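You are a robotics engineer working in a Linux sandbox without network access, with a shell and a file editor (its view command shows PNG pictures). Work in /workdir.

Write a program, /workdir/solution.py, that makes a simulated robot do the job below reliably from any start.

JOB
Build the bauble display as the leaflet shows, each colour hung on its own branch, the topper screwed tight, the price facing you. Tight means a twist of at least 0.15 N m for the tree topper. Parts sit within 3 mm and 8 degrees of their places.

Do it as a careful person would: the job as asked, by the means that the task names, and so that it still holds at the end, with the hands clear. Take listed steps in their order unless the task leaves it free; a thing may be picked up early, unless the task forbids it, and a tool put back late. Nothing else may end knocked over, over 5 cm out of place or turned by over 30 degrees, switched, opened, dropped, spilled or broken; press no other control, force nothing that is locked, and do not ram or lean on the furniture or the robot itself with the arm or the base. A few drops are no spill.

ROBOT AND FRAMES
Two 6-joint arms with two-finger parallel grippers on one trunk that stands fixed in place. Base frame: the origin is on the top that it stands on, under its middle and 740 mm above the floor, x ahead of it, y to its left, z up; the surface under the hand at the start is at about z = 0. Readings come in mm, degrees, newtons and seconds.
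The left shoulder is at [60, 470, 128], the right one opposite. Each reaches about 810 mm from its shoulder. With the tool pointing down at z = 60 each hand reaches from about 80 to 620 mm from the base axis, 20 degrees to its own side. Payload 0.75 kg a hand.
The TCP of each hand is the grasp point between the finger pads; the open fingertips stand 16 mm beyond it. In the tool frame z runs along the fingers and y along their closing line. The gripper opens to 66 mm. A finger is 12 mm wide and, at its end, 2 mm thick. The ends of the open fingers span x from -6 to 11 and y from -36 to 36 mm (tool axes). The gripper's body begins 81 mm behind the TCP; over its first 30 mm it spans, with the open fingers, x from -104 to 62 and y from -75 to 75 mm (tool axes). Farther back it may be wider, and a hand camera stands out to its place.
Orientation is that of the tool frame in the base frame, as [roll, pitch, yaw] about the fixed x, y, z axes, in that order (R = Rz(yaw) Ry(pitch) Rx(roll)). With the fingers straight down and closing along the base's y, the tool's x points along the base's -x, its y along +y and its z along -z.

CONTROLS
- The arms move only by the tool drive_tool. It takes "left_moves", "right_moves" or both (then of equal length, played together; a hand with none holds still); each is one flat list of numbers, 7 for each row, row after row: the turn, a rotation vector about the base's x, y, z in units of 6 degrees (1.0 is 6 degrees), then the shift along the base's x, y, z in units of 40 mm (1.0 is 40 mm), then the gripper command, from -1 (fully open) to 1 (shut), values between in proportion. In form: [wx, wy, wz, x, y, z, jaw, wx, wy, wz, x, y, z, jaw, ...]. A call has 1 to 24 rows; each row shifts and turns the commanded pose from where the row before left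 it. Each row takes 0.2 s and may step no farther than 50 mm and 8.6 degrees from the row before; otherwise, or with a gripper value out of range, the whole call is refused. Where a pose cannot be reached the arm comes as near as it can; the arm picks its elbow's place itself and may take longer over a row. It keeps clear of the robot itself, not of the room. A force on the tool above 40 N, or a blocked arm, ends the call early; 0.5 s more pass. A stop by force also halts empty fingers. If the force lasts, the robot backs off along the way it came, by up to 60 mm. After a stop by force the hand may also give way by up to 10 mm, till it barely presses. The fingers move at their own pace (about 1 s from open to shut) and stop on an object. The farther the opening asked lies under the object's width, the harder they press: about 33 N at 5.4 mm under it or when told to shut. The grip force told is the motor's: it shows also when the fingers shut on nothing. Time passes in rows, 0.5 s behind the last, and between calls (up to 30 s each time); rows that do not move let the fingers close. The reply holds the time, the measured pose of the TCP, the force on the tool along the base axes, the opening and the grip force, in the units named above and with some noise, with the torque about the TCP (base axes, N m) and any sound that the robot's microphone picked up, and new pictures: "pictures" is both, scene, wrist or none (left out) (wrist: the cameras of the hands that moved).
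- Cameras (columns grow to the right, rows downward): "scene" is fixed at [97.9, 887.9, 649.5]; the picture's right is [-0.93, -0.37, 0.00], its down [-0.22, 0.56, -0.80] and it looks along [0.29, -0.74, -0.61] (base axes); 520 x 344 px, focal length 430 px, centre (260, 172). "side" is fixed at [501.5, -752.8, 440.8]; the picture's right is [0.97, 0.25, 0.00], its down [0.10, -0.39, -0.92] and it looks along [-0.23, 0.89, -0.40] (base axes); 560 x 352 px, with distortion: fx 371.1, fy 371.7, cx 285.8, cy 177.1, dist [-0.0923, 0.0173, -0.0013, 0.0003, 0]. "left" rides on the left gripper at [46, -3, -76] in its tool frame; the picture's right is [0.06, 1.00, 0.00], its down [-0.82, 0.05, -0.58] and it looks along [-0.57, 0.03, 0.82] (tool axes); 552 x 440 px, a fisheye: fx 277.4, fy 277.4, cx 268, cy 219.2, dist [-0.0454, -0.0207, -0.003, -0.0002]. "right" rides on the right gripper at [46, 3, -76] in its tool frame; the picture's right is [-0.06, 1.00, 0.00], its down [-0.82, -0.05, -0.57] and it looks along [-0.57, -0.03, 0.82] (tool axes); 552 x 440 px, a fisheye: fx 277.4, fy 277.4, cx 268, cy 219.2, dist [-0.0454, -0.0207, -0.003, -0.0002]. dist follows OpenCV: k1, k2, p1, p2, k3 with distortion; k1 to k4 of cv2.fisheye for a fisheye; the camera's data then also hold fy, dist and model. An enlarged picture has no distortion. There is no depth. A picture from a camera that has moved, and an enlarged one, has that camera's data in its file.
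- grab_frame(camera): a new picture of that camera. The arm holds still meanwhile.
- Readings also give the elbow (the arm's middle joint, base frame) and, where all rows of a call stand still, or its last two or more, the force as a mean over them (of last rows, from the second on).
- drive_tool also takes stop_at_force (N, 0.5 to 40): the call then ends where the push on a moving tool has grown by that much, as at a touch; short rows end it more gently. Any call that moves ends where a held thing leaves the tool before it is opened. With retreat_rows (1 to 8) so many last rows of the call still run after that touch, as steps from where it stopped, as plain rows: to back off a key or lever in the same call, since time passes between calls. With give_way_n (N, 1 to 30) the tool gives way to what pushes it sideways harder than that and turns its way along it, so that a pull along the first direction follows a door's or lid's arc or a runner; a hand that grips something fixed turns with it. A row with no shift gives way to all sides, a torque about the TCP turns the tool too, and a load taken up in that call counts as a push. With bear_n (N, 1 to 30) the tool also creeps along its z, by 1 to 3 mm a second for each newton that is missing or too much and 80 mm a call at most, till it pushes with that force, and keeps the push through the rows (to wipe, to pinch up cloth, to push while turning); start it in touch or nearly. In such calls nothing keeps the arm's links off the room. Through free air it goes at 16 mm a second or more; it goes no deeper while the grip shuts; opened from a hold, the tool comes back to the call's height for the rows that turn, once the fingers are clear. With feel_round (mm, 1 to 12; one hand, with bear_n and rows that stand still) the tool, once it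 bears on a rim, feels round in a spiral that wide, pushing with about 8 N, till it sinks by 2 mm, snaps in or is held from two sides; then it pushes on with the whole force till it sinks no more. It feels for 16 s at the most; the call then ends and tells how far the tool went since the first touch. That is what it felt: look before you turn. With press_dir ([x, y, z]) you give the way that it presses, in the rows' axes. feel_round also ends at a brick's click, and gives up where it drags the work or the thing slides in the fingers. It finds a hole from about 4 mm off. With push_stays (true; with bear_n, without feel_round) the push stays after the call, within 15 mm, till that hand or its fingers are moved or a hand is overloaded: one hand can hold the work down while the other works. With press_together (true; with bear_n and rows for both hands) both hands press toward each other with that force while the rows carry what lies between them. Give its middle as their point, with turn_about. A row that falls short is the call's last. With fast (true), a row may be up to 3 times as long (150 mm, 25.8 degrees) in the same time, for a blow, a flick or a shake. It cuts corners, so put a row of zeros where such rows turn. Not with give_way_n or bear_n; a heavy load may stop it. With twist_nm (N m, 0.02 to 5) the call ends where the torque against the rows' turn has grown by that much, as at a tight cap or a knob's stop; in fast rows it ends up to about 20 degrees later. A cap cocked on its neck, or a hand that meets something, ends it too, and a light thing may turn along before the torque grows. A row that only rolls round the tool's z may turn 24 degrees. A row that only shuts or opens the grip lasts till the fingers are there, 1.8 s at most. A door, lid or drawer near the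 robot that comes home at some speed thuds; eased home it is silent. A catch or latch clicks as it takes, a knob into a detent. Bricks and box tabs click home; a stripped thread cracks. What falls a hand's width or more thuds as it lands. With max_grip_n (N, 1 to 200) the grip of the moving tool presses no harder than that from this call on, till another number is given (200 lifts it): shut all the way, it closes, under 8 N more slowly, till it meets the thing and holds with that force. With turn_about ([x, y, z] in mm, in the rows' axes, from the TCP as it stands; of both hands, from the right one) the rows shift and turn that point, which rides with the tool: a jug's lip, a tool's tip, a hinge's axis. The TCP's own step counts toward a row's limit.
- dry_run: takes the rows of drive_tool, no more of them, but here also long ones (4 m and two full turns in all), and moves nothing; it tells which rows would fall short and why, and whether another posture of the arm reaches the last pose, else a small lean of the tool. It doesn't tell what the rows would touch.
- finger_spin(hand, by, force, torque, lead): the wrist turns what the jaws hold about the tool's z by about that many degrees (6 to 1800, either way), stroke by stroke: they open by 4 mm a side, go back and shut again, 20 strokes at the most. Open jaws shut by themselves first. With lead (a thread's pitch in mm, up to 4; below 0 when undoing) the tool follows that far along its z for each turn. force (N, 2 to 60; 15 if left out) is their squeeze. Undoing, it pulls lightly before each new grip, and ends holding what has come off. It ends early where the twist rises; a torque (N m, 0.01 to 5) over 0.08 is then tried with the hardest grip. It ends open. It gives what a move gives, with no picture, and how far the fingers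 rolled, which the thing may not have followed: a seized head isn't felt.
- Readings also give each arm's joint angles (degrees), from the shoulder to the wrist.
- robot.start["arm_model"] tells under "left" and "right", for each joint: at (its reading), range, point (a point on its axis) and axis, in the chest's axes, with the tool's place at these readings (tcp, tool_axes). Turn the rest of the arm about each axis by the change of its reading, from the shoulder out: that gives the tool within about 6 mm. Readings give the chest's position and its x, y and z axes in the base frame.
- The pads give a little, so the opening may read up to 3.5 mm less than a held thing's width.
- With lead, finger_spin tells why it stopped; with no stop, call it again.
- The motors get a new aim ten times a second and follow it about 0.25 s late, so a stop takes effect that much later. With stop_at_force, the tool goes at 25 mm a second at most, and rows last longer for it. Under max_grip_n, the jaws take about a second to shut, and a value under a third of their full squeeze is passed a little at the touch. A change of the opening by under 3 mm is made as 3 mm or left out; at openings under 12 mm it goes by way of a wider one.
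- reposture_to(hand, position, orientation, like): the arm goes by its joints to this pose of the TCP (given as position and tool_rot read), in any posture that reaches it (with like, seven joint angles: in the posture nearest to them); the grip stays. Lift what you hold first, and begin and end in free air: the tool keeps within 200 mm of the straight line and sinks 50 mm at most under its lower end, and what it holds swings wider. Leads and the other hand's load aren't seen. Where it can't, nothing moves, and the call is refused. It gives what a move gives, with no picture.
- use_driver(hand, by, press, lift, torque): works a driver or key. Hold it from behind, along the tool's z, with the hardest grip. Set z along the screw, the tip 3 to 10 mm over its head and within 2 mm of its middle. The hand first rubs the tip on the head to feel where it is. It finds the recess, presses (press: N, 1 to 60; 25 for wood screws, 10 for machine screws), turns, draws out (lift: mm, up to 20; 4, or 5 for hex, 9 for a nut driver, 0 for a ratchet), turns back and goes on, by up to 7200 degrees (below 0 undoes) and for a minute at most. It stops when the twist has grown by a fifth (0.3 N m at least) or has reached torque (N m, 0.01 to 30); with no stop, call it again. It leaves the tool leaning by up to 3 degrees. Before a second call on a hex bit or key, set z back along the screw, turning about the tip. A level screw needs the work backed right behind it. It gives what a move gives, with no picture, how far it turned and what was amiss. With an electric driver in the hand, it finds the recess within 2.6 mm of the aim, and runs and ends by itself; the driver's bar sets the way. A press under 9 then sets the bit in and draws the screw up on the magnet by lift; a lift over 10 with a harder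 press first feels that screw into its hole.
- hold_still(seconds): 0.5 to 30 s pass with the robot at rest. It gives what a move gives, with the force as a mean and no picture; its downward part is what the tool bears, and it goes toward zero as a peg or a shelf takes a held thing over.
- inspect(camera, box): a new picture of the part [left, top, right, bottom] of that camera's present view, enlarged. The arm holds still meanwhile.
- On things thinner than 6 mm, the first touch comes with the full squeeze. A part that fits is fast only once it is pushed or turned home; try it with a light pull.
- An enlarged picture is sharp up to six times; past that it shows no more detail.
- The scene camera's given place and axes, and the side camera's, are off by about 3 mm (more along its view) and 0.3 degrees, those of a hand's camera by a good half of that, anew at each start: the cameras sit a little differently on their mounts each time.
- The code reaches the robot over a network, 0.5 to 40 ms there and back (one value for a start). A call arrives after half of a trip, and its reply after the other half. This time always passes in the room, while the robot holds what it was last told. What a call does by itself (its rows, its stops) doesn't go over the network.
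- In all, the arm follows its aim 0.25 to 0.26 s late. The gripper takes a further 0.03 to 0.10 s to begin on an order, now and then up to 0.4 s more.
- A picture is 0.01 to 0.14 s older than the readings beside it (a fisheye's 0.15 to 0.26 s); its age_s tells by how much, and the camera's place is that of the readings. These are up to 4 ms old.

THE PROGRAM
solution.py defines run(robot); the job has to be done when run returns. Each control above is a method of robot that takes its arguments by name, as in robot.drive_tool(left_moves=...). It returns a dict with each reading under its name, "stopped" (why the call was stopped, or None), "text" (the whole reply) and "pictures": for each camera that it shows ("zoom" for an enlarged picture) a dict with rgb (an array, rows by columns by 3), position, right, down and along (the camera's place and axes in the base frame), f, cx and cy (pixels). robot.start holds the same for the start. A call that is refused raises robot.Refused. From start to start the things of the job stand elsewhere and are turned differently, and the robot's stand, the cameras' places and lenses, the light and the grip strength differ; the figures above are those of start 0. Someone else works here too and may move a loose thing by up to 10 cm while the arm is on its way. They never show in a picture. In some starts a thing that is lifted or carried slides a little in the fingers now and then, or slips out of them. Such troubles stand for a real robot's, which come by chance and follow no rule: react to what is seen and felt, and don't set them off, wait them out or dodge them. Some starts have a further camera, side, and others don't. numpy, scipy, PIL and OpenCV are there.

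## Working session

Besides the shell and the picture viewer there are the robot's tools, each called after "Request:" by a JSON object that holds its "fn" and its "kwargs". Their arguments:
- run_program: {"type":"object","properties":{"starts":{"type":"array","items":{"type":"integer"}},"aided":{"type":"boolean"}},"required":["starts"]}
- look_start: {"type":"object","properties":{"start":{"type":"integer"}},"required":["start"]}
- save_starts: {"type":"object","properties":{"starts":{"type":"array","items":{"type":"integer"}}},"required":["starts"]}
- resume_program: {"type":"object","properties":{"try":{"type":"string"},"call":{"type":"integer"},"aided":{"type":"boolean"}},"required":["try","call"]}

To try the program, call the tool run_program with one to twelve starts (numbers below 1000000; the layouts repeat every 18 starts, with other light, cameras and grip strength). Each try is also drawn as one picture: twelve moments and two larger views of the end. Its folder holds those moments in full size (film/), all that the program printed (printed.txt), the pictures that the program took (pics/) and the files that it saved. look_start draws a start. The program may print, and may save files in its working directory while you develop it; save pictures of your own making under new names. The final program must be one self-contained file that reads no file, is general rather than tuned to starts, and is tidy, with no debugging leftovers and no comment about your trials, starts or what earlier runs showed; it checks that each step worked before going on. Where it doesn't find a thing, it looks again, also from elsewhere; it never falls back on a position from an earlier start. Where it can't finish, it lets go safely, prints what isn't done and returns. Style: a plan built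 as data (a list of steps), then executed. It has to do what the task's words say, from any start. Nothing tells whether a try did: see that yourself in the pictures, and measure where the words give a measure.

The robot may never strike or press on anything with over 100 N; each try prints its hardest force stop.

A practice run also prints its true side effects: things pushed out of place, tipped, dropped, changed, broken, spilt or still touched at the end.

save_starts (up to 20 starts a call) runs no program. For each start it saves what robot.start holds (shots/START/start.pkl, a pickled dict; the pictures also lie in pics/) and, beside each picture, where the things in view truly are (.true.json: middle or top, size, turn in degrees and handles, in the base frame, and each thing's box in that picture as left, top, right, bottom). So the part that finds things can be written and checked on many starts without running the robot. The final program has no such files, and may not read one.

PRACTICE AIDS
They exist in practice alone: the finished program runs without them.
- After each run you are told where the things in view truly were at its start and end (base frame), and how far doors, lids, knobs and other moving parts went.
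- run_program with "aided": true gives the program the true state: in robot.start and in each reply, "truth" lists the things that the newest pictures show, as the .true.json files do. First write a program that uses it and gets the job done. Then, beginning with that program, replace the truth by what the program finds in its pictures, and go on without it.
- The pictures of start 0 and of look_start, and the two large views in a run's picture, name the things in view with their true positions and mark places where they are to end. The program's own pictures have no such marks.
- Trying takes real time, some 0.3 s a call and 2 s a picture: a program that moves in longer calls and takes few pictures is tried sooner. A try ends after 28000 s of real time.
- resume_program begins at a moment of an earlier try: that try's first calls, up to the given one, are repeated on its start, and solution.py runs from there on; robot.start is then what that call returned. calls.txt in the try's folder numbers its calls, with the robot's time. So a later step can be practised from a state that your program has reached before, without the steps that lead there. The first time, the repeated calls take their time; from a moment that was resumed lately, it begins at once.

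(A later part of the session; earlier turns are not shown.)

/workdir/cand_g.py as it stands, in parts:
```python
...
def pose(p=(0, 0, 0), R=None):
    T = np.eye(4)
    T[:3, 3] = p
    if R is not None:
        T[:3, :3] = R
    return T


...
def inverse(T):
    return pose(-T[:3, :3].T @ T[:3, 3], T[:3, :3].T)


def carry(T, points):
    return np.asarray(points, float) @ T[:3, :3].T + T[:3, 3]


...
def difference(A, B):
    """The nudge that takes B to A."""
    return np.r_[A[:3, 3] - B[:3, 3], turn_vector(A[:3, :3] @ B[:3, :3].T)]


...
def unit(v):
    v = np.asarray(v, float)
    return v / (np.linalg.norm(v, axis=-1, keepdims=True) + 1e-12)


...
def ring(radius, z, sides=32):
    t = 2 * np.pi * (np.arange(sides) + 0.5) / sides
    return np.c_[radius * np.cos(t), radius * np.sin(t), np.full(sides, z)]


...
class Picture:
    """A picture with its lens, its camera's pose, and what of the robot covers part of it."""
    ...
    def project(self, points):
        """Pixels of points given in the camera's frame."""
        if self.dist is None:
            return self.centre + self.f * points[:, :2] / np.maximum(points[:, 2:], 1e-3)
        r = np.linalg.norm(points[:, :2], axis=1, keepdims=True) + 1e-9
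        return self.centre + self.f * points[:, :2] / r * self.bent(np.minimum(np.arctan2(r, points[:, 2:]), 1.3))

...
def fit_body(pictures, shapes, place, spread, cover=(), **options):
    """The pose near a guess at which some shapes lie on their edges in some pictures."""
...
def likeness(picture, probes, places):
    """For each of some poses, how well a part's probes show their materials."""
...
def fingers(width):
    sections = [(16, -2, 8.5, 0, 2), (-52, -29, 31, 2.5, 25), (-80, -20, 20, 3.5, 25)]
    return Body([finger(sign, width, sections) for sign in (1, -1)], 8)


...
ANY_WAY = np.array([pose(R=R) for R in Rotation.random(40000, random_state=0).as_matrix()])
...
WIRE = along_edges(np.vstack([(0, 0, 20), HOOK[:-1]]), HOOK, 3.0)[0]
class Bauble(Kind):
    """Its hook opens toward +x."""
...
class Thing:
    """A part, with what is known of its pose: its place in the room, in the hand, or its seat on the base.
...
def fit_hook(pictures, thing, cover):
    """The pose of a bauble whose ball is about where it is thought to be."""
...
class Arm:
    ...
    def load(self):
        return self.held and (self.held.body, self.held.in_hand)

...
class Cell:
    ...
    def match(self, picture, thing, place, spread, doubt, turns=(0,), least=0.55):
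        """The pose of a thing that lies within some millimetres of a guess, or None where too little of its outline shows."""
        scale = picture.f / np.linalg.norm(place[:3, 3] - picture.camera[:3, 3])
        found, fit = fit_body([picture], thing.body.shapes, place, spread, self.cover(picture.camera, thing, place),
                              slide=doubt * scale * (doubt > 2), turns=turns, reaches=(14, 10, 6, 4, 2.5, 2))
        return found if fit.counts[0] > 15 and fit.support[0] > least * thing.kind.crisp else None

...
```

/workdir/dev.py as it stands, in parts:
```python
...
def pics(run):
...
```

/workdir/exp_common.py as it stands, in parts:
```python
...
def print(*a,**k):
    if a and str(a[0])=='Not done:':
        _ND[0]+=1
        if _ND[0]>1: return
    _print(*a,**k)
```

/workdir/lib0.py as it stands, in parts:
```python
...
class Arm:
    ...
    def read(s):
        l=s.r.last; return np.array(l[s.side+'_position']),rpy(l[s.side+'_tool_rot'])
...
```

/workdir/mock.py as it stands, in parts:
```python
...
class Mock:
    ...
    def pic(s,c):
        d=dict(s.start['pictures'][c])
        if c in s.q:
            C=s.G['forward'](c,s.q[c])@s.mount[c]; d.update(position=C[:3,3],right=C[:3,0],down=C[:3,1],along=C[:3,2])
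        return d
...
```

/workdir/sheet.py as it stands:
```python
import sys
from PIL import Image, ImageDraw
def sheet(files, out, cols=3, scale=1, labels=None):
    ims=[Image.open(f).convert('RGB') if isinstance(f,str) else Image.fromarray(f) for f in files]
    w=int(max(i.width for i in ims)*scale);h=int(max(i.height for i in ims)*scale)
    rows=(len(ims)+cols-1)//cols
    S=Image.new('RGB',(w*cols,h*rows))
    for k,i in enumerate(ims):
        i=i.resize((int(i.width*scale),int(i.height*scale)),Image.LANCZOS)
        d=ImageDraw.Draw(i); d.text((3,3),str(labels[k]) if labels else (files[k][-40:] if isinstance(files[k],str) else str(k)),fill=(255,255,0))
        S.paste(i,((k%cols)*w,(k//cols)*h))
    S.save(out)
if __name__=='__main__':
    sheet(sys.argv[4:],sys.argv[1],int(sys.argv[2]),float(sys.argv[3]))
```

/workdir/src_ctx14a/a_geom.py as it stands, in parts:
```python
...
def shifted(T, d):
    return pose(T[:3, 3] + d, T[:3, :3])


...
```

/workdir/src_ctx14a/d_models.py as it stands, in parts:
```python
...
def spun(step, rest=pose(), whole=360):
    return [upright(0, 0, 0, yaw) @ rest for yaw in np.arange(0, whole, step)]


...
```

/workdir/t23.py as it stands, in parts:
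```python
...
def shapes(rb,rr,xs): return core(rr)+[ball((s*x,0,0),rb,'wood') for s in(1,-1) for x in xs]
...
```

```bash
cd /workdir && cat src/c_vision.py
```

```text
# ---------------------------------------------------------------- pictures

def ramp(x, zero, one):
    return np.clip((x - zero) / (one - zero), 0, 1)


# How much a pixel looks like each material, from its redness u, blueness v and lightness l,
# all as logarithms and measured against the table top.
MATERIALS = {
    "brass": lambda u, v, l: ramp(v, -0.27, -0.5) * ramp(u, -0.05, 0.08) * ramp(u, 0.9, 0.7),
    "near brass": lambda u, v, l: ramp(cv2.GaussianBlur(MATERIALS["brass"](u, v, l), (0, 0), 5), 0, 0.3),
    "green": lambda u, v, l: ramp(u, -0.05, -0.25) * ramp(v, 0.1, -0.03),
    "brown": lambda u, v, l: (ramp(u, 0.04, 0.11) * ramp(u, 0.55, 0.4) * ramp(u + v, -0.08, -0.02) * ramp(v, 0.08, 0.0)
                              * ramp(l, -0.1, -0.4)),
    "wood": lambda u, v, l: ramp(u, 0.03, 0.09) * ramp(u, 0.45, 0.3) * ramp(v, -0.06, -0.15) * ramp(v, -0.55, -0.4) * ramp(l, -0.7, -0.3),
    "bead": lambda u, v, l: ramp(u, 0.03, 0.09) * ramp(u, 0.45, 0.3) * ramp(v, -0.06, -0.15) * ramp(v, -0.55, -0.4) * ramp(l, -1.6, -1.1),
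    "marble": lambda u, v, l: ramp(l + 3 * v, -0.2, 0.5) * ramp(np.abs(u), 0.1, 0.05),
    "red": lambda u, v, l: ramp(u, 0.45, 0.75) * ramp(v - 0.2 * u, 0.08, -0.04),
    "pink": lambda u, v, l: ramp(u, 0.2, 0.4) * ramp(v - 0.2 * u, -0.04, 0.08),
    "blue": lambda u, v, l: ramp(u, -0.05, -0.25) * ramp(v, 0.05, 0.2),
    "gold": lambda u, v, l: ramp(u, -0.05, 0.0) * ramp(u, 0.14, 0.09) * ramp(v, -0.03, -0.07) * ramp(v, -0.4, -0.3) * ramp(l, -1.2, -0.8),
    "plywood": lambda u, v, l: ramp(u, 0.04, 0.12) * ramp(u, 0.6, 0.45) * ramp(v, -0.03, -0.12) * ramp(v, -0.55, -0.4),
    "reddish": lambda u, v, l: ramp(u, 0.3, 0.55),
    "mirror": lambda u, v, l: np.maximum(ramp(u, 0.5, 0.7), ramp(u, -0.1, -0.3) * ramp(v, 0.05, 0.2)),
    "dark": lambda u, v, l: ramp(l, 0.2, -2.0),
}


def table_tint(rgb):
    """The colour of the table and the wall, which fill most of a wide picture."""
    c = rgb[::3, ::3].reshape(-1, 3) + 1.0
    u, v = np.log(c[:, 0] / c[:, 1]), np.log(c[:, 2] / c[:, 1])
    plain = (c[:, 1] > 60) & (c.max(1) < 248) & (np.abs(u) < 0.3) & (v > -0.45) & (v < 0.1)
    return np.exp([np.median(u[plain]), 0, np.median(v[plain])])


def hues(colour, blown):
    """The redness, blueness and lightness of each pixel. A yellowish pixel whose red or green is blown out is warmer than it shows."""
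    red, green, blue = np.log(colour + 6).transpose(2, 0, 1)
    u, v = red - green, blue - green
    v += 0.6 * blown[..., 1] * np.minimum(v, 0)
    u += blown[..., 0] * np.maximum(np.clip(-0.6 * v, 0, 0.2) - u, 0)
    plain = (np.abs(u) < 0.04) & (np.abs(v) < 0.04) & (green > np.log(70))
    return u, v, green - (np.median(green[plain]) if plain.mean() > 0.05 else np.log(140))


def sample(image, uv):
    xy = np.ascontiguousarray(uv, np.float32).reshape(-1, uv.shape[-2], 2)
    out = [cv2.remap(image, xy[k:k + 30000], None, cv2.INTER_LINEAR, borderMode=cv2.BORDER_REPLICATE) for k in range(0, len(xy), 30000)]
    return np.concatenate(out).reshape(uv.shape[:-1] + image.shape[2:])


def camera_pose(data):
    axes = np.array([data["right"], data["down"], data["along"]], float).T
    return pose(data["position"], Rotation.from_matrix(axes).as_matrix())


def in_sight(eye, points, cover):
    """Which of some points an eye sees past some cover, given as (shapes, place, margin)."""
    clear = np.ones(len(points), bool)
    for shapes, place, margin in cover:
        back = inverse(place)
        there = carry(back, points)
        for shape in shapes:
            clear[clear] = ~shape.hides(carry(back, eye), there[clear], margin)
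    return clear


class Picture:
    """A picture with its lens, its camera's pose, and what of the robot covers part of it."""

    def __init__(self, data, tint, camera=None, cover=()):
        self.camera, self.cover = camera_pose(data) if camera is None else camera, list(cover)
        self.f, self.centre = data["f"], np.array([data["cx"], data["cy"]]) - 0.5
        self.dist = data["dist"] if data.get("model") == "fisheye" else None
        rgb = cv2.GaussianBlur(data["rgb"].astype(np.float32), (0, 0), 0.7)
        self.colour, self.size = rgb / tint.astype(np.float32), np.array(rgb.shape[1::-1])
        blown = ramp(rgb, 243, 252)
        self.features = hues(self.colour, blown)
        # Pale wood may be blown out to white altogether.
        self.maps = {"wood": np.maximum(MATERIALS["wood"](*self.features), blown[..., 1]).astype(np.float32)}
        self.unclaimed = np.ones(rgb.shape[:2], np.float32)

    def material(self, name):
        if name not in self.maps:
            self.maps[name] = MATERIALS[name](*self.features).astype(np.float32)
        return self.maps[name]

    def bent(self, angle):
        return angle * (1 + sum(k * angle ** (2 * i + 2) for i, k in enumerate(self.dist)))

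    def project(self, points):
        """Pixels of points given in the camera's frame."""
        if self.dist is None:
            return self.centre + self.f * points[:, :2] / np.maximum(points[:, 2:], 1e-3)
        r = np.linalg.norm(points[:, :2], axis=1, keepdims=True) + 1e-9
        return self.centre + self.f * points[:, :2] / r * self.bent(np.minimum(np.arctan2(r, points[:, 2:]), 1.3))

    def shows(self, points, border=4):
        uv = self.project(points)
        return (unit(points)[:, 2] > 0.5) & np.all((uv > border) & (uv < self.size - 1 - border), axis=1)

    def share_in_view(self, points):
        """The share of some points of the room that lie in the picture, clear of the robot."""
        points = carry(inverse(self.camera), points)
        return (self.shows(points) & in_sight(np.zeros(3), points, self.cover)).mean()

    def claim(self, shapes, place):
        """Marks the pixels of a thing that has been found, so that they don't count for another."""
        seen = inverse(self.camera) @ place
        for shape in shapes:
            points = carry(seen, shape.outline(inverse(seen)[:3, 3], 4.0)[0])
            if len(points) > 2 and points[:, 2].min() > 20:
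                hull = cv2.convexHull(np.round(self.project(points)).astype(np.int32))
                cv2.fillConvexPoly(self.unclaimed, hull, 0)
                cv2.polylines(self.unclaimed, [hull], True, 0, 7)


# ---------------------------------------------------------------- fitting shapes to pictures

class Outline:
    """Points on the edges of a body that a picture should show."""

    def __init__(self, picture, shapes, place, others, gap=4.0):
        eye = inverse(place)[:3, 3]
        parts, names = [], []
        for shape in shapes:
            if shape.material is None:
                continue
            spacing = max(0.15, gap * np.linalg.norm(shape.a.reshape(-1, 3).mean(0) - eye) / picture.f)
            points, tangents, out, rim = shape.outline(eye, spacing)
            keep = picture.shows(carry(place, points))
            for other in shapes:
                if other is not shape and keep.any():
                    beyond = (rim[keep, None] & (other.material == shape.material)) * (points[keep] - eye)
                    keep[keep] = ~other.hides(eye, points[keep] + beyond, -0.05)
            parts.append(np.c_[points, tangents, out, rim][keep])
            names += [shape.material] * int(keep.sum())
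        table = np.vstack(parts)
        keep = in_sight(np.zeros(3), carry(place, table[:, :3]), others)
        table, self.names = table[keep], np.array(names)[keep]
        self.picture, self.points, self.rim = picture, table[:, :3], table[:, 9] > 0
        self.uv = self.pixels(place)
        self.tolerance = np.clip(0.3 * picture.f / np.linalg.norm(self.points - eye, axis=1), 1, 2)
        along = unit(self.pixels(place, 0.05 * table[:, 3:6]) - self.uv)
        self.normals = along[:, ::-1] * [1, -1]
        self.normals *= np.where(((self.pixels(place, 0.05 * table[:, 6:9]) - self.uv) * self.normals).sum(1) < 0, -1, 1)[:, None]

    def pixels(self, place, offset=0.0):
        return self.picture.project(carry(place, self.points + offset))

    def edges(self, reach):
        """For each point the offset of the likeliest edge along its normal, and a weight."""
        steps = np.arange(-reach - 3, reach + 3.1, 0.5)
        uv = self.uv[:, None] + steps[:, None] * self.normals[:, None]
        side = self.normals[:, None, ::-1] * [1.2, -1.2]
        colour = sum(sample(self.picture.colour, uv + k * side) for k in (-1, 0, 1)) / 3
        change = np.linalg.norm(colour[:, 2:] - colour[:, :-2], axis=2)
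        slope, level = change[:, 4:-4], colour[:, 6:-6].mean(2) + 25
        peak = (slope[:, 1:-1] >= slope[:, :-2]) & (slope[:, 1:-1] > slope[:, 2:])
        trust = ramp(slope[:, 1:-1] / level, 0.015, 0.09) * peak
        for name in set(self.names):
            rows = self.names == name
            m = sample(self.picture.material(name), uv[rows])
            inner, outer = m[:, 2:-10], m[:, 10:-2]
            if name in ("dark", "marble"):
                trust[rows] *= ramp(inner - outer, 0.0, 0.1)
            elif name == "plywood":
                trust[rows] *= 0.3 + 0.7 * inner
            elif name == "mirror":
                trust[rows] = (ramp((slope[:, 1:-1] - change[:, 10:]) / level, 0.01, 0.06) * peak)[rows] * (1 - 0.9 * outer)
            else:
                trust[rows] *= np.where(self.rim[rows, None], 0.15 * inner + 0.85 * ramp(inner - outer, 0, 0.4), np.minimum(inner, outer))
        offsets = steps[6:-6]
        score = trust * np.exp(-0.8 * (offsets / reach) ** 2) * (slope[:, 1:-1] / (slope.max(1, keepdims=True) + 1e-6)) ** 0.3
        rows, best = np.arange(len(score)), score.argmax(1)
        a, b, c = slope[rows, best], slope[rows, best + 1], slope[rows, best + 2]
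        return offsets[best] + 0.25 * np.clip((c - a) / (2 * b - a - c + 1e-6), -1, 1), trust[rows, best]

    def slide(self, reach, turns=(0,)):
        """The shift and turn in the picture that best lays the outline on its materials."""
        blur = max(1.5, reach / 16)
        grid = np.array(list(product(np.arange(-reach, reach + 1, blur), repeat=2)))
        chosen = np.flatnonzero(self.rim)[::max(1, int(self.rim.sum()) // 150)]
        middle, best = self.uv.mean(0), (-np.inf, self.uv)
        slopes = {}
        for name in set(self.names[chosen]):
            smooth = cv2.GaussianBlur(self.picture.material(name), (0, 0), blur)
            slopes[name] = np.dstack(np.gradient(smooth)[::-1])
        for angle in turns:
            R = rot_z(angle)[:2, :2]
            uv, score = middle + (self.uv - middle) @ R.T, np.zeros(len(grid))
            for name, slope in slopes.items():
                rows = chosen[self.names[chosen] == name]
                score -= (sample(slope, uv[rows] + grid[:, None]) * (self.normals[rows] @ R.T)).sum((1, 2))
            score *= 1 - 0.15 * (grid ** 2).sum(1) / reach ** 2
            if score.max() > best[0]:
                best = (score.max(), uv + grid[score.argmax()])
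        return best[1]


class Fit:
    """Finds the numbers x for which layout(x) explains some pictures.

    layout(x) lists, for each picture, (picture, targets, cover): targets are (shapes, place) pairs to
    be matched, cover are (shapes, place, margin) that may hide them; a place is in the camera's frame.
    """

    def __init__(self, layout, spread, start=0.0, slide=0, turns=(0,), reaches=(10, 6, 4, 2.5, 2)):
        spread = np.asarray(spread, float)
        self.layout, self.prior = layout, np.linalg.inv(spread) if spread.ndim == 2 else np.diag(spread ** -2.0)
        self.x, self.information = np.zeros(len(spread)) + start, self.prior
        self.support, self.counts = [], []
        if slide:
            outlines, slopes = self.linear()
            for outline, J in zip(outlines, slopes):
                if outline.rim.sum() > 10:
                    moved = (outline.slide(slide, turns) - outline.uv).ravel()
                    A, w = J.reshape(-1, len(self.x)), 3.0 / len(J)
                    self.information = self.information + w * A.T @ A
                    self.x = self.x + np.linalg.solve(self.information, w * A.T @ (moved - A @ self.x))
        for reach in reaches:
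            self.refine(reach)

    def places(self, x):
        return [place for _, targets, _ in self.layout(x) for _, place in targets]

    def linear(self):
        outlines = [Outline(picture, shapes, place, [(s, p, 0.3) for k, (s, p) in enumerate(targets) if k != i] + list(cover))
                    for picture, targets, cover in self.layout(self.x) for i, (shapes, place) in enumerate(targets)]
        varied = [self.places(self.x + 0.01 * e) for e in np.eye(len(self.x))]
        return outlines, [np.stack([o.pixels(v[k]) - o.uv for v in varied], axis=2) / 0.01 for k, o in enumerate(outlines)]

    def refine(self, reach):
        self.outlines, slopes = self.linear()
        self.counts = [len(o.uv) for o in self.outlines]
        self.support = [0.0] * len(self.counts)
        if not sum(self.counts):
            return
        A = np.vstack([np.einsum("nk,nkx->nx", o.normals, J) for o, J in zip(self.outlines, slopes)])
        offsets, trust = np.hstack([o.edges(reach) for o in self.outlines if len(o.uv)])
        step = np.zeros(len(self.x))
        for scale in np.geomspace(reach, max(0.5, reach / 5), 6):
            w = trust / (1 + ((offsets - A @ step) / scale) ** 2) ** 2 / max(1.5, reach / 2) ** 2
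            self.information = self.prior + (A.T * w) @ A
            step = np.linalg.solve(self.information, (A.T * w) @ offsets - self.prior @ self.x)
        self.x = self.x + step
        self.found = (np.abs(offsets - A @ step) < np.hstack([o.tolerance for o in self.outlines])) & (trust > 0.25)
        self.support = [part.mean() if len(part) else 0.0 for part in np.split(self.found, np.cumsum(self.counts)[:-1])]


def fit_body(pictures, shapes, place, spread, cover=(), **options):
    """The pose near a guess at which some shapes lie on their edges in some pictures."""
    eyes = [inverse(picture.camera) for picture in pictures]
    hidden = [picture.cover + [(other, eye @ at, 0.5) for other, at in cover] for picture, eye in zip(pictures, eyes)]
    fit = Fit(lambda x: [(picture, [(shapes, eye @ nudged(place, x))], others) for picture, eye, others in zip(pictures, eyes, hidden)],
              spread, **options)
    return nudged(place, fit.x), fit


def best_fit(pictures, shapes, place, spread, cover, slide, enough, turns=(0,)):
    """Like fit_body, but where too little of the outline is found it tries again from farther off."""
    fits = []
    for options in (dict(), dict(slide=slide / 2, turns=turns), dict(slide=slide, turns=turns)):
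        fits.append(fit_body(pictures, shapes, place, spread, cover, reaches=(14, 10, 6, 4, 2.5, 2), **options))
        if min(fits[-1][1].support) > enough:
            break
    return max(fits, key=lambda found: np.dot(found[1].support, found[1].counts))


def likeness(picture, probes, places):
    """For each of some poses, how well a part's probes show their materials."""
    seen, score = inverse(picture.camera) @ places, 1.0
    for material, share, points in probes:
        points = (points @ seen[:, :3, :3].transpose(0, 2, 1) + seen[:, None, :3, 3]).reshape(-1, 3)
        values = sample(picture.material(material) * picture.unclaimed, picture.project(points).reshape(len(places), -1, 2))
        score = score * (values * picture.shows(points).reshape(values.shape)).mean(1) / share
    return score


def sightings(picture, probes, rests, spots, most):
    """The likeliest poses of a part that rests in one of some ways at one of some spots."""
    material, _, points = probes[0]
    places = np.tile(rests[0], (len(spots), 1, 1))
    places[:, :2, 3] += spots
    core = carry(inverse(rests[0]), ring(5, 0, 5) + [0, 0, carry(rests[0], points)[:, 2].mean()])
    spots = spots[likeness(picture, [(material, 1, core)], places) > 0.1]
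    if not len(spots):
        return []
    places = np.tile(np.array(rests), (len(spots), 1, 1, 1))
    places[:, :, :2, 3] += spots[:, None]
    places = places.reshape(-1, 4, 4)
    score = np.hstack([likeness(picture, probes, part) for part in np.array_split(places, 1 + len(places) // 20000)])
    found = []
    while score.max() > 0.35 and len(found) < most:
        near = np.linalg.norm(places[:, :2, 3] - places[score.argmax(), :2, 3], axis=1) < 20
        best = np.flatnonzero(near & (score > 0.93 * score.max()))
        found.append(places[best[np.linalg.norm(places[best, :2, 3] - places[best, :2, 3].mean(0), axis=1).argmin()]])
        score[near] = 0
    return found
```

```bash
cd /workdir && grep -l "study pic" runs/*/notes.txt | wc -l; grep -B1 "study pic" runs/0[456]*/notes.txt | grep -c "FOUND .* bauble"; cat mk.sh; nproc; cat t115.py | head -40
```

```text
20
100
#!/bin/bash
# mk.sh [experiment.py]
if [ -n "$1" ]; then cat src/_head.py src/[a-y]_*.py exp_common.py $1 > solution.py; else cat src/_head.py src/[a-z]_*.py | grep -vE '^\s*(note|mark)\(' | python tidy.py > solution.py; fi
python -c "import ast;ast.parse(open('solution.py').read())"
2
import os; os.environ['SRC']='cand_g.py'
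from t90 import *
from sheet import sheet
np.set_printoptions(precision=1,suppress=True,linewidth=200)
ims=[];lab=[]
for run in ('066_start13958','040_start2133','039_start720','038_start720'):
    P,X=pickle.load(open(f'runs/{run}/pics.pkl','rb')); done=set()
    for i,name,found,place,spread,doubt in X.get('matches',[]):
        if 'bauble' in name and 34<P[i][4][2]<42 and i not in done:
            done.add(i); d=dict(P[i][0],rgb=cv2.imdecode(P[i][0]['rgb'],1))
            p=Picture(d,P[i][1],P[i][2],[(fingers(round(P[i][4][2]+1)).shapes,*P[i][3][0])]); tool=p.camera@P[i][3][0][0]
            g=swivelled(p,place); k=Bauble('red'); scale=p.f/np.linalg.norm(g[:3,3]-p.camera[:3,3])
            for slide,doubt,least in ((0.4,0,0.9),(3,0,0.7),(3,12,0.6),(3,0,0.4)):
                f,fit=fit_body([p],k.body.shapes,g,play(g,tool@pose(PAD),[slide,0.4,slide,8,8,8]),slide=doubt*scale,reaches=(14,10,6,4,2.5,2))
                if fit.support[0]>least*0.6: break
            print(run,i,slide,doubt,round(fit.support[0],2),difference(g,place)[3:],difference(f,place))
            im=d['rgb'].copy(); o=fit.outlines[0]
            for q,ok in zip(o.pixels(fit.places(fit.x)[0]),fit.found): cv2.circle(im,tuple(int(round(v)) for v in q),2,(0,255,0) if ok else (255,0,255),-1)
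            ims.append(cv2.resize(im,(552,552))); lab.append(run[:3]+' %d'%i)
sheet(ims,'v/a.png',4,0.7,lab)
```

```bash
cd /workdir && cat t90.py | head -30; cat > t116.py <<'EOF'
# collect the study cases
import glob,re,pickle,numpy as np
cases=[]
for f in sorted(glob.glob('runs/0[3456]*/notes.txt')):
    L=open(f).read().splitlines(); run=f.split('/')[1]; P=None
    for k,l in enumerate(L):
        m=re.match(r'\d+ study pic([\d,]+) \[(.*)\] (\S+)',l)
        if not m: continue
        m0=re.match(r'\d+ FOUND (\w+ bauble) \[(.*)\] ',L[k-1])
        if not m0: continue
        if P is None:
            try: P,X=pickle.load(open(f'runs/{run}/pics.pkl','rb'))
            except Exception as e: print(run,e); break
        idx=[int(i) for i in m.group(1).split(',')]
        # the next match of this name
        nxt=[x for x in X.get('matches',[]) if x[0]>idx[-1] and x[1]==m0.group(1)][:2]
        sup=[re.search(r'sup (\S+)/',x).group(1) for x in L[k+1:k+8] if 'match '+m0.group(1) in x][:2]
        cases.append(dict(run=run,idx=idx,name=m0.group(1),rough=np.array(m0.group(2).split(),float),got=np.array(m.group(2).split(),float),lean=float(m.group(3)),pics=[P[i] for i in idx],nxt=[(x[0],x[2],x[3]) for x in nxt],sup=sup))
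pickle.dump(cases,open('study_cases.pkl','wb')); print(len(cases))
for c in cases: print(c['run'],c['idx'],c['name'][:4],(c['got']-c['rough']).round(0),c['lean'],c['sup'])
EOF
python t116.py | tail -75
```

```text
# feasibility of every bauble place for base poses
import pickle,sys,os,numpy as np
from mock import Mock
G={}; exec(compile(open(os.environ.get('SRC','final_c.py')).read(),'s','exec'),G); globals().update({k:v for k,v in G.items() if not k.startswith("__")})
LAY=pickle.load(open('layouts.pkl','rb'))
def built(k,base,upto=None):
    m=Mock(k,G); c=Cell(m); c.base=base
    for t,p in zip(c.things,LAY[k][1]): t.place=t.home=p
    c.leaflet = pose((max(0, c.loose("price tag")[0].place[0, 3] + 40 - LEAFLET.low[0]), 0, 0))
    for a in (c.left,c.right): a.read=joints_for(a.side,PARKED[a.side])
    for s in PLAN[:upto or 12]:
        if s.action in (slot_in,slide_on,tighten):
            t=c.loose(s.part)[0]; t.goal=s.where; c.seat(t)
    return c
def rate(args):
    k,x,y,yaw=args; c=built(k,upright(x,y,0,yaw)); out=[]
    for s in PLAN:
        if s.action is hang:
            t=c.loose(s.part)[0]; b=c.fitted(s.where[0]); X=s.where[1]
            r=[choose_facing(c,t,b,X,inverse(g.tool)) for g in t.kind.grips]; best=max(r)
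            out.append(best[0]); t.goal=inverse(c.base)@by_rod(b,X,best[1],BORNE); c.seat(t)
    return '%d %3d %3d %4d: '%args+' '.join('%5.1f'%v for v in out)
if __name__=='__main__':
    from multiprocessing import Pool
    jobs=[(16,x,y,yaw) for x,y in ((357,145),(375,151)) for yaw in range(-145,-89,5)]
    for r in Pool(2).imap(rate,jobs): print(r,flush=True)
068_start15012 [285, 286] pink [-3.  3.  5.] 29.1 ['0.84', '0.90']
068_start15012 [292, 293] pink [-1.  0.  5.] 23.9 ['0.84', '0.88']
068_start15012 [299, 300] pink [-2. -1.  8.] 11.8 ['0.76', '0.80']
068_start15121 [141, 142] red  [-1. -0.  6.] 25.8 ['0.82', '0.87']
068_start15121 [152, 153] red  [-2.  0.  5.] 81.2 ['0.85', '0.89']
068_start15121 [166, 167] red  [-1. -1.  5.] 11.4 ['0.86', '0.87']
068_start15121 [181, 182] red  [-4.  2. 10.] 38.2 ['0.82', '0.90']
068_start15121 [188, 189] red  [-4.  2. 14.] 7.2 ['0.91', '0.88']
068_start15121 [260] pink [ 1. -3.  2.] 103.4 ['0.58', '0.75']
068_start15121 [266, 267] pink [-0.  0.  2.] 102.7 ['0.76', '0.77']
068_start15121 [273, 274] pink [-2. -1.  5.] 32.4 ['0.76', '0.73']
068_start15121 [280, 281] pink [ 0. -1.  2.] 3.5 ['0.88', '0.88']
068_start15231 [135, 136] red  [-3.  0.  9.] 78.6 ['0.84', '0.87']
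068_start15340 [135, 136] red  [ 2. -1. -2.] 103.9 ['0.81', '0.84']
068_start15340 [151, 152] red  [-0. -1. -2.] 106.3 ['0.84', '0.90']
068_start15340 [158, 159] red  [-3.  2.  9.] 38.1 ['0.88', '0.93']
068_start15340 [165, 166] red  [-3.  2. 12.] 8.3 ['0.88', '0.88']
068_start15340 [211, 212] blue [-0.  2.  1.] 102.0 ['0.81', '0.88']
068_start15340 [218, 219] blue [-4.  2. 11.] 60.2 ['0.86', '0.88']
068_start15340 [225, 226] blue [-1.  1.  7.] 9.9 ['0.85', '0.85']
068_start15340 [251, 252] pink [ 2.  2. -2.] 106.8 ['0.78', '0.81']
068_start15340 [258, 259] pink [-0. -0.  0.] 107.6 ['0.75', '0.75']
068_start15340 [265, 266] pink [-3. -0.  9.] 26.0 ['0.90', '0.93']
068_start15340 [272, 273] pink [ 1. -0.  2.] 2.7 ['0.78', '0.80']
068_start15449 [158, 159] red  [ 0. -2. -3.] 103.5 []
068_start15558 [138, 139] red  [-1. -2.  2.] 105.5 ['0.84', '0.84']
068_start15558 [156, 157] red  [ 5.  1. -6.] 104.8 ['0.71', '0.70']
068_start15558 [163, 164] red  [-2. -0.  4.] 74.1 ['0.80', '0.82']
068_start15558 [170, 171] red  [-4.  2.  0.] 49.3 ['0.34', '0.36']
068_start15558 [177, 178] red  [-3.  1.  7.] 16.9 ['0.82', '0.86']
068_start15558 [184, 185] red  [-2. -0.  6.] 7.0 ['0.84', '0.86']
068_start15558 [198, 199] red  [-1.  1.  2.] 36.6 ['0.48', '0.41']
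068_start15558 [205, 206] red  [-4.  2.  8.] 12.5 ['0.37', '0.42']
068_start15558 [263, 264] pink [-1. -1.  2.] 6.3 ['0.72', '0.55']
068_start15558 [270, 271] pink [-3. -0.  8.] 10.2 ['0.81', '0.90']
068_start15669 [125, 126] red  [ 0.  2. -1.] 88.4 ['0.61', '0.59']
068_start15669 [143, 144] red  [-1.  1.  2.] 105.3 ['0.73', '0.79']
068_start15669 [157, 158] red  [-3.  2.  8.] 38.3 ['0.74', '0.70']
068_start15669 [164, 165] red  [-1. -0.  4.] 27.6 ['0.77', '0.81']
068_start15669 [171, 172] red  [-1. -1.  2.] 8.7 ['0.65', '0.71']
068_start15669 [186, 187] red  [-2.  0.  7.] 99.1 ['0.77', '0.79']
068_start15669 [193, 194] red  [-3.  0.  5.] 81.2 ['0.65', '0.62']
068_start15669 [200, 201] red  [-2. -0.  6.] 37.9 ['0.81', '0.79']
068_start15669 [207, 208] red  [-2. -0.  6.] 22.6 ['0.89', '0.82']
068_start15669 [214, 215] red  [-2.  3.  7.] 9.1 ['0.72', '0.78']
068_start15669 [240, 241] gold [-3.  3.  5.] 100.0 ['0.58', '0.59']
068_start15669 [247, 248] gold [-1.  1.  8.] 63.0 ['0.68', '0.61']
068_start15669 [254, 255] gold [-0.  1.  6.] 11.4 ['0.41', '0.72']
068_start15778 [128, 129] red  [-2.  1.  7.] 102.9 ['0.90', '0.91']
068_start15778 [146, 147] red  [-6.  2. 12.] 116.1 ['0.85', '0.81']
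068_start15778 [153, 154] red  [-1. -1.  4.] 86.9 ['0.89', '0.85']
068_start15778 [160, 161] red  [-1. -0.  7.] 34.1 ['0.81', '0.84']
068_start15778 [167, 168] red  [-2. -0.  7.] 8.5 ['0.88', '0.83']
068_start15778 [181, 182] red  [-3. -0. 10.] 25.8 ['0.82', '0.76']
068_start15778 [188, 189] red  [-2. -0.  6.] 10.1 ['0.50', '0.47']
068_start15778 [194, 195] red  [-2. -0.  7.] 5.0 ['0.60', '0.66']
068_start15778 [220, 221] gold [1. 0. 0.] 5.5 ['0.72', '0.75']
068_start15778 [227, 228] gold [-2.  1.  8.] 6.6 ['0.89', '0.90']
068_start15887 [154, 155] gold [ 1.  6. -3.] 1.8 ['0.86', '0.88']
068_start15887 [168, 169] gold [-0. -0. -7.] 18.5 ['0.35', '0.26']
068_start15887 [174, 175] gold [-1.  0.  8.] 9.4 ['0.95', '0.95']
068_start15887 [181, 182] gold [-3.  2.  5.] 15.4 ['0.81', '0.77']
068_start15887 [211, 212] blue [-5.  1. 11.] 63.5 ['0.85', '0.85']
068_start15887 [225, 226] blue [-2.  0.  6.] 10.8 ['0.81', '0.77']
068_start15887 [260, 261] gold [-3.  1. -1.] 1.5 ['0.23']
068_start15887 [277, 278] gold [ 0.  6. -4.] 9.1 []
068_start15997 [152, 153] gold [-1.  1.  3.] 7.0 ['0.79', '0.75']
068_start15997 [163, 164] gold [-1.  0.  3.] 110.6 ['0.79', '0.76']
068_start15997 [177, 178] gold [-1.  0.  3.] 36.6 ['0.81', '0.86']
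068_start15997 [184, 185] gold [-2.  0.  3.] 4.9 ['0.73', '0.78']
068_start15997 [228, 229] pink [-1.  1.  1.] 105.5 []
068_start16107 [145, 146] red  [-0.  1.  8.] 102.5 ['0.78', '0.77']
068_start16107 [159, 160] red  [-2.  1.  8.] 51.7 ['0.91', '0.91']
068_start16107 [166, 167] red  [-1.  0.  7.] 6.8 ['0.80', '0.73']
068_start16107 [210, 211] blue [ 1.  0. -4.] 105.0 []
```

```bash
cd /workdir && export OMP_NUM_THREADS=1 OPENBLAS_NUM_THREADS=1 && cat > t117.py <<'EOF'
import os,time; os.environ['SRC']='cand_g.py'
from t90 import *
np.set_printoptions(precision=1,suppress=True,linewidth=200)
C=pickle.load(open('study_cases.pkl','rb'))
def pictures(c):
    return [Picture(dict(p[0],rgb=cv2.imdecode(p[0]['rgb'],1)),p[1],p[2],[(fingers(round(p[4][2]+1)).shapes,*p[3][0])]) for p in c['pics']]
RE=(14,10,6,4,2.5,2)
def outline_found(found): return np.dot(found[1].support, found[1].counts)
def new_fit(pictures,thing,cover):
    centre=thing.place[:3,3]
    sight=unit(np.mean([p.camera[:3,3] for p in pictures],axis=0)-centre)
    balls=[fit_body(pictures,thing.body.shapes[:1],pose(centre+along*sight+aside),[6,6,6,1,1,1],cover,reaches=(24,)+RE) for along in (-4,8) for aside in np.vstack([np.zeros(3),ring(5,0,4)])]
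    centre=max(balls,key=outline_found)[0][:3,3]
    places = pose(centre) @ ANY_WAY[ANY_WAY[:, 2, 2] > -0.6]
    score = np.prod([likeness(picture, [("near brass", 1, WIRE)], places) for picture in pictures], axis=0)
    fits = []
    for _ in range(6):
        guess = places[score.argmax()]
        score[(places[:, :3, :3] * guess[:3, :3]).sum((1, 2)) > 1 + 2 * np.cos(np.radians(35))] = 0
        fits.append(fit_body(pictures, thing.body.shapes, guess, [4, 4, 4, 6, 6, 6], cover, reaches=RE))
    return max(fits, key=outline_found)[0],centre
def one(k):
    c=C[k]; P=pictures(c); t=Thing(c['name'],Bauble(c['name'].split()[0])); t.place=pose(c['rough'])
    a=fit_hook(P,t,[]); t0=time.time(); b,cen=new_fit(P,t,[]); dt=time.time()-t0
    s=[fit_body(P,t.body.shapes,x,[.1]*6,reaches=(2,)) for x in (a,b)]
    return k,a,b,[outline_found(x) for x in s],sum(s[1][1].counts),dt,cen
if __name__=='__main__':
    from multiprocessing import Pool
    R=[]
    for r in Pool(2).imap(one,range(len(C))):
        R.append(r); k,a,b,s,n,dt,cen=r; d=difference(a,b)
        if np.linalg.norm(d[:3])>1.5 or np.linalg.norm(d[3:])>6 or s[1]/n<0.55: print(k,C[k]['run'],C[k]['idx'],C[k]['name'][:4],d,s,n,C[k]['sup'],'%.1f'%dt,cen-b[:3,3],flush=True)
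    pickle.dump(R,open('study_res.pkl','wb'))
EOF
time python t117.py
```

```text
1 066_start13958 [5, 6] pink [  0.   -0.   -0.  -21.3 172.5  43.5] [np.float64(282.0), np.float64(294.0)] 351 ['0.85', '0.85'] 0.9 [ 0. -0. -0.]
6 067_start13958 [57, 58] pink [  0.7  -0.5  -2.4   1.    5.  107.9] [np.float64(172.0), np.float64(266.0)] 394 ['0.29', '0.71'] 0.9 [ 0.4 -0.2 -1.1]
7 067_start13958 [61, 62] pink [  1.2  -0.8  -4.9  -0.8   5.2 108.1] [np.float64(155.0), np.float64(281.0)] 398 ['0.71', '0.35'] 0.9 [ 1.1 -0.8 -4.7]
16 068_start15012 [231, 232] blue [  0.3  -0.2  -1.2  -8.7   8.3 165.2] [np.float64(197.0), np.float64(293.0)] 423 ['0.58', '0.46'] 1.0 [ 0.2 -0.2 -1.1]
20 068_start15012 [278, 279] pink [ 0.   0.   0.1 -0.8 -6.9 -2.1] [np.float64(251.0), np.float64(271.0)] 352 ['0.72', '0.76'] 1.1 [-0.  0.  0.]
22 068_start15012 [292, 293] pink [ 0.4  0.1 -1.9  2.3 -3.3 -8.6] [np.float64(234.0), np.float64(297.0)] 388 ['0.84', '0.88'] 0.8 [ 0.3  0.1 -1.9]
31 068_start15121 [273, 274] pink [ 0.6 -0.  -2.4 -0.3 -4.3 -5.9] [np.float64(221.00000000000003), np.float64(317.0)] 412 ['0.76', '0.73'] 0.9 [ 0.2  0.  -1.1]
33 068_start15231 [135, 136] red  [ 0.1 -0.  -0.7  2.3 -5.7  0.7] [np.float64(249.0), np.float64(254.0)] 406 ['0.84', '0.87'] 1.0 [ 0.1 -0.  -0.7]
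41 068_start15340 [251, 252] pink [ -0.4   0.    0.5 -14.4  -9.4  -4.6] [np.float64(296.0), np.float64(308.0)] 381 ['0.78', '0.81'] 0.9 [-0.2 -0.2  0.1]
42 068_start15340 [258, 259] pink [-0.   0.   0.   1.7  9.  -3. ] [np.float64(293.0), np.float64(293.0)] 375 ['0.75', '0.75'] 0.9 [-0.  0.  0.]
49 068_start15558 [170, 171] red  [  1.   -0.2  -2.5  18.7  81.1 -83.3] [np.float64(203.0), np.float64(312.0)] 412 ['0.34', '0.36'] 0.9 [ 0.7 -0.2 -1.9]
52 068_start15558 [198, 199] red  [  0.9   0.3  -3.8  24.2 -25.2 -36.5] [np.float64(162.0), np.float64(270.0)] 413 ['0.48', '0.41'] 0.9 [ 0.  -0.  -0.1]
53 068_start15558 [205, 206] red  [  0.5   0.1  -2.    6.5 -12.2  -5.7] [np.float64(166.0), np.float64(330.0)] 429 ['0.37', '0.42'] 0.8 [ 0.4  0.1 -1.8]
54 068_start15558 [263, 264] pink [ -0.    0.    0.2  12.8   1.1 -72.3] [np.float64(151.0), np.float64(160.0)] 384 ['0.72', '0.55'] 0.9 [ 0.  -0.  -0.1]
56 068_start15669 [125, 126] red  [-0.3 -0.1  1.1  5.8 -4.3  0.7] [np.float64(208.0), np.float64(188.99999999999997)] 363 ['0.61', '0.59'] 0.9 [ 0.2  0.2 -0.7]
66 068_start15669 [240, 241] gold [ 1.4 -1.  -3.5  6.3  2.3  1.6] [np.float64(170.0), np.float64(249.0)] 395 ['0.58', '0.59'] 1.0 [ 0.2 -0.  -0.5]
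67 068_start15669 [247, 248] gold [  0.1   0.   -0.3 -13.6   0.1   6.9] [np.float64(265.0), np.float64(333.0)] 428 ['0.68', '0.61'] 0.9 [-0.  -0.   0.1]
70 068_start15778 [146, 147] red  [ 0.5  0.4 -2.  -1.3 -1.3 -0.9] [np.float64(211.0), np.float64(230.0)] 339 ['0.85', '0.81'] 0.9 [ 0.2 -0.1 -0.5]
72 068_start15778 [160, 161] red  [  -0.4   -0.     2.    10.6   99.2 -149.5] [np.float64(339.0), np.float64(260.0)] 374 ['0.81', '0.84'] 0.9 [ 1.3 -0.3 -2.9]
75 068_start15778 [188, 189] red  [ 0.5  0.1 -2.5 -3.  -9.3 73.5] [np.float64(200.0), np.float64(330.0)] 402 ['0.50', '0.47'] 0.9 [ 0.5  0.1 -2.4]
76 068_start15778 [194, 195] red  [  0.6   0.2  -3.2   3.8   1.7 -35.4] [np.float64(169.99999999999997), np.float64(317.0)] 408 ['0.60', '0.66'] 0.9 [ 0.6  0.1 -3. ]
80 068_start15887 [168, 169] gold [   3.3   -6.9  -10.2    1.   -28.8 -119.5] [np.float64(93.0), np.float64(358.0)] 428 ['0.35', '0.26'] 0.9 [ 0.3  0.1 -1.1]
82 068_start15887 [181, 182] gold [ -0.3  -5.    1.2   0.5  38.9 174.8] [np.float64(158.0), np.float64(313.0)] 404 ['0.81', '0.77'] 0.9 [ 0.4  0.1 -1.5]
84 068_start15887 [225, 226] blue [ 0.4  0.4 -2.1  0.9 -0.  -3.3] [np.float64(245.0), np.float64(299.0)] 397 ['0.81', '0.77'] 1.2 [ 0.5  0.5 -2.8]
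85 068_start15887 [260, 261] gold [  20.3  -12.3  -13.1  -39.6   -5.8 -153.1] [np.float64(65.0), np.float64(75.0)] 431 ['0.23'] 1.3 [ 0.2 -0.4 -0.5]
86 068_start15887 [277, 278] gold [ 3.5 -6.2  4.7  1.6  6.3 81.3] [np.float64(91.0), np.float64(88.0)] 397 [] 0.9 [-0.2 -0.9  1.4]
91 068_start15997 [228, 229] pink [ 0.  -0.  -0.  -0.1  0.2 -0.1] [np.float64(181.0), np.float64(185.0)] 418 [] 0.9 [-0.  0.  0.]
real	1m25.503s
user	2m35.417s
sys	0m3.295s
```

```bash
cd /workdir && export OMP_NUM_THREADS=1 OPENBLAS_NUM_THREADS=1 && cat > t118.py <<'EOF'
from t117 import *
def fit3(pictures, thing, cover):
    def fitted(shapes, guesses, spread):
        fits = [fit_body(pictures, shapes, guess, spread, cover, reaches=RE) for guess in guesses]
        return max(fits, key=outline_found)[0]
    nearby = np.vstack([(0,0,0),(0,0,8),ring(5, -4, 4), ring(5, 8, 4)])
    place = fitted(thing.body.shapes[:1], [shifted(thing.place, by) for by in nearby], [6, 6, 6, 1, 1, 1])
    for _ in range(2):
        places = pose(place[:3, 3]) @ ANY_WAY[ANY_WAY[:, 2, 2] > -0.6]
        score = np.prod([likeness(picture, [("near brass", 1, WIRE)], places) for picture in pictures], axis=0)
        guesses = [place]
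        for _ in range(6):
            guesses.append(places[score.argmax()])
            score[(places[:, :3, :3] * guesses[-1][:3, :3]).sum((1, 2)) > 1 + 2 * np.cos(np.radians(35))] = 0
        place = fitted(thing.body.shapes, guesses, [4, 4, 4, 6, 6, 6])
        place = fitted(thing.body.shapes, [place @ turn for turn in spun(45)], [4, 4, 4, 6, 6, 6])
    return place
R0=pickle.load(open('study_res.pkl','rb'))
def one(k):
    c=C[k]; P=pictures(c); t=Thing(c['name'],Bauble(c['name'].split()[0])); t.place=pose(c['rough'])
    t0=time.time(); b=fit3(P,t,[]); dt=time.time()-t0
    s=fit_body(P,t.body.shapes,b,[.1]*6,reaches=(2,))
    return k,b,outline_found(s),sum(s[1].counts),dt
if __name__=='__main__':
    from multiprocessing import Pool
    R=[]
    for r in Pool(2).imap(one,range(len(C))):
        R.append(r); k,b,s,n,dt=r; o=R0[k]; best=int(np.argmax(o[3])); d=difference(o[1+best],b)
        if np.linalg.norm(d[:3])>1.5 or np.linalg.norm(d[3:])>8 or s/n<0.55: print(k,C[k]['run'],C[k]['idx'],C[k]['name'][:4],d,np.round(o[3]),round(s),n,C[k]['sup'],'%.1f'%dt,flush=True)
    pickle.dump(R,open('study_res3.pkl','wb'))
EOF
grep -n "def spun" -A4 src/a_geom.py src/d_models.py; time python t118.py
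```

```text
src/d_models.py:39:def spun(step, rest=pose(), whole=360):
src/d_models.py-40-    return [upright(0, 0, 0, yaw) @ rest for yaw in np.arange(0, whole, step)]
src/d_models.py-41-
src/d_models.py-42-
src/d_models.py-43-class Grip:
42 068_start15340 [258, 259] pink [-0.  -0.  -0.   1.6  7.8 -2.6] [293. 293.] 286 375 ['0.75', '0.75'] 3.4
50 068_start15558 [177, 178] red  [   0.    -0.    -0.1   16.6  -49.6 -172.1] [264. 263.] 309 416 ['0.82', '0.86'] 3.2
54 068_start15558 [263, 264] pink [  -0.     0.     0.1   23.4  -10.8 -173.1] [151. 160.] 162 413 ['0.72', '0.55'] 3.4
56 068_start15669 [125, 126] red  [-0.3 -0.1  1.2  7.3 -4.9  1.1] [208. 189.] 203 364 ['0.61', '0.59'] 3.3
77 068_start15778 [220, 221] gold [  0.   -0.   -0.1  -3.2 -16.7 178.7] [312. 309.] 363 412 ['0.72', '0.75'] 3.3
84 068_start15887 [225, 226] blue [-0.3 -0.4  1.8 -0.9  0.   3. ] [245. 299.] 242 394 ['0.81', '0.77'] 3.4
85 068_start15887 [260, 261] gold [ -22.1    6.     5.2  -31.8    6.4 -175.8] [65. 75.] 67 423 ['0.23'] 3.1
86 068_start15887 [277, 278] gold [ 5.3 -5.   1.1  4.9  9.8 77.4] [91. 88.] 85 402 [] 3.2
88 068_start15997 [163, 164] gold [ 0.   0.  -0.  13.6 21.8 10.5] [222. 218.] 228 389 ['0.79', '0.76'] 3.4
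91 068_start15997 [228, 229] pink [ 0.  -0.  -0.  -0.3  0.4 -0.1] [181. 185.] 189 417 [] 3.4
real	2m44.171s
user	5m2.561s
sys	0m4.773s
```

```bash
cd /workdir && export OMP_NUM_THREADS=1 OPENBLAS_NUM_THREADS=1 && cat > t119.py <<'EOF'
from t117 import *
from sheet import sheet
R0=pickle.load(open('study_res.pkl','rb')); R3=pickle.load(open('study_res3.pkl','rb'))
ims=[];lab=[]
for k in map(int,sys.argv[1:]):
    P=pictures(C[k])
    for p in P:
        im=np.clip(p.colour*1.2,0,255).astype(np.uint8).copy()
        for place,col in ((R0[k][1],(255,0,255)),(R3[k][1],(0,255,0))):
            for q in p.project(carry(inverse(p.camera)@place,WIRE)): cv2.circle(im,tuple(int(round(v)) for v in q),1,col,-1)
        c=p.project(carry(inverse(p.camera)@R3[k][1],np.array([(0,0,15.)])))[0].astype(int); c=np.clip(c,110,p.size-110)
        ims.append(cv2.resize(im[c[1]-110:c[1]+110,c[0]-110:c[0]+110],(440,440),interpolation=cv2.INTER_CUBIC)); lab.append(k)
sheet(ims,'v/a.png',4,0.7,lab)
EOF
python t119.py 50 77 54 1 72 85
```

```text
(no output)
```

View /workdir/v/a.png

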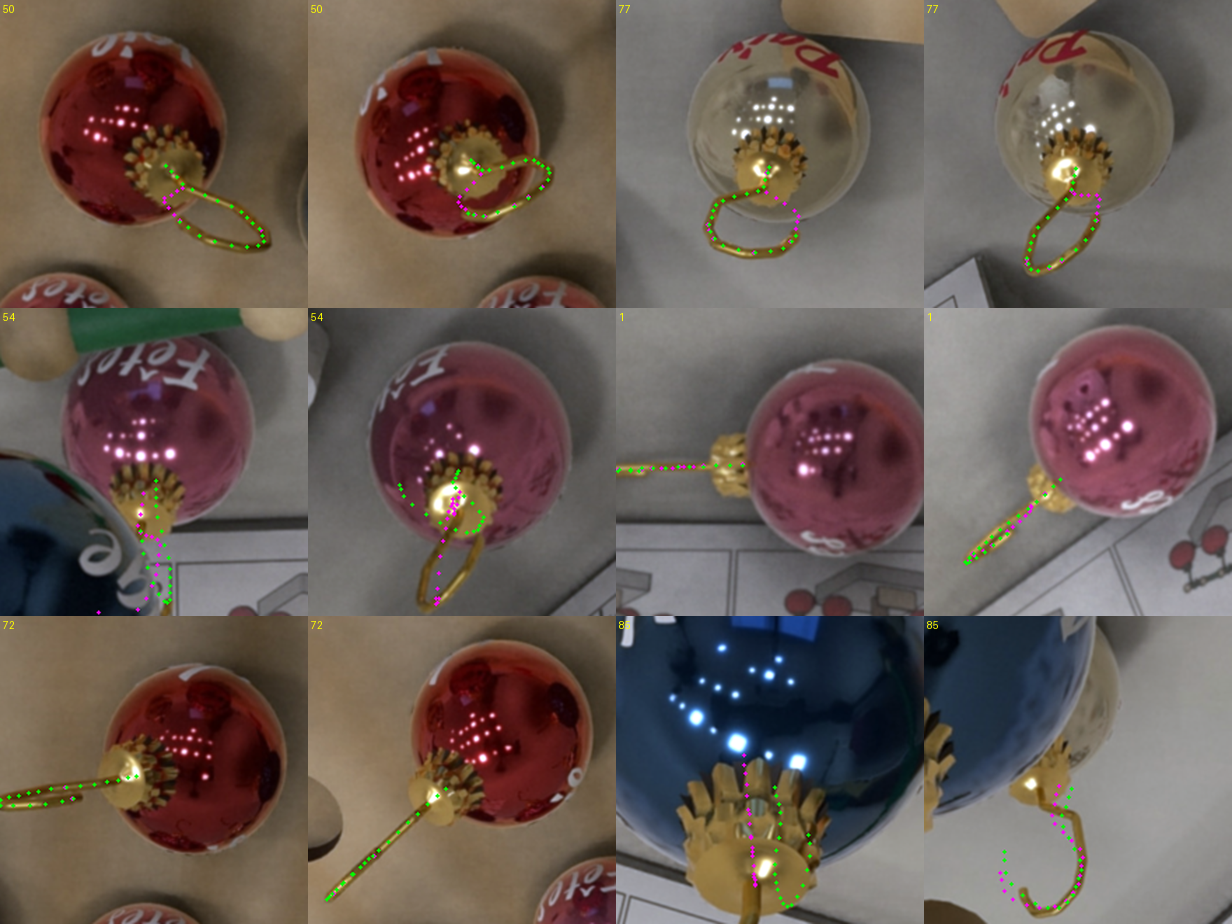

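```bash
cd /workdir && grep -h -B1 " MISS \[" runs/0[3456]*/notes.txt | cut -c1-130 | grep -v '^--' | tail -30; grep -n "miss_of" src/*.py; python - <<'EOF'
import glob,re,numpy as np
first=[]
for f in sorted(glob.glob('/workdir/runs/0[456]*/notes.txt')):
    n=0
    for l in open(f):
        if ' outward ' in l or re.search(r' dry (re|go|bl|pi) ',l): n=0
        m=re.match(r'\d+ rod (\S+) \[(\S+) (\S+)\]',l)
        if m:
            n+=1
            if n>=3: first.append((float(m.group(2)),float(m.group(3)),n,f.split('/')[3],l.split()[0]))
a=np.array([x[:2] for x in first]); print(len(a),np.percentile(a,[0,0.5,5,50,95,99.5,100],axis=0))
for x in first:
    if abs(x[0]+0.8)>4 or x[1]<38 or x[1]>50: print(x)
EOF
```

```text
148 match price tag pic40 sup 1.00/110 [0.1 -0.0 0.0 -0.2 0.5 0.1]
148 MISS [0.1 -0.0 0.0 -0.2 0.5 0.1]
1263 match red bauble pic210 sup 0.83/225 [1.9 -0.6 -0.9 -0.7 2.9 -1.1]
1263 MISS [1.9 -0.6 -0.9 -0.7 2.9 -1.1]
1234 match gold bauble pic198 sup 0.33/27 [-0.2 2.6 -1.7 0.0 0.0 0.0]
1234 MISS [-0.2 2.6 -1.7 0.0 0.0 0.0]
1485 match pink bauble pic246 sup 0.33/30 [1.1 -4.4 2.4 -0.0 0.0 -0.0]
1485 MISS [1.1 -4.4 2.4 -0.0 0.0 -0.0]
src/f_cell.py:284:    def miss_of(self, thing, seat, turns=(0, 40, -40)):
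src/i_tag.py:74:    miss = cell.miss_of(thing, seat)
src/y_plan.py:67:            miss = None if thing.goal is None else cell.miss_of(thing, thing.goal)
659 [[-2.7   31.8  ]
 [-2.271 35.4  ]
 [-1.7   41.7  ]
 [-0.8   44.4  ]
 [ 0.3   48.7  ]
 [ 6.526 49.6  ]
 [13.2   51.2  ]]
(-1.8, 51.2, 3, '040_start2564', '1064')
(0.1, 50.8, 3, '049_start4293', '1007')
(-1.9, 50.6, 3, '053_start6352', '1087')
(13.2, 35.4, 3, '068_start15887', '1189')
(13.0, 35.4, 4, '068_start15887', '1194')
(6.1, 31.8, 5, '068_start15887', '1199')
(7.0, 32.1, 6, '068_start15887', '1204')
(6.7, 31.9, 7, '068_start15887', '1209')
```

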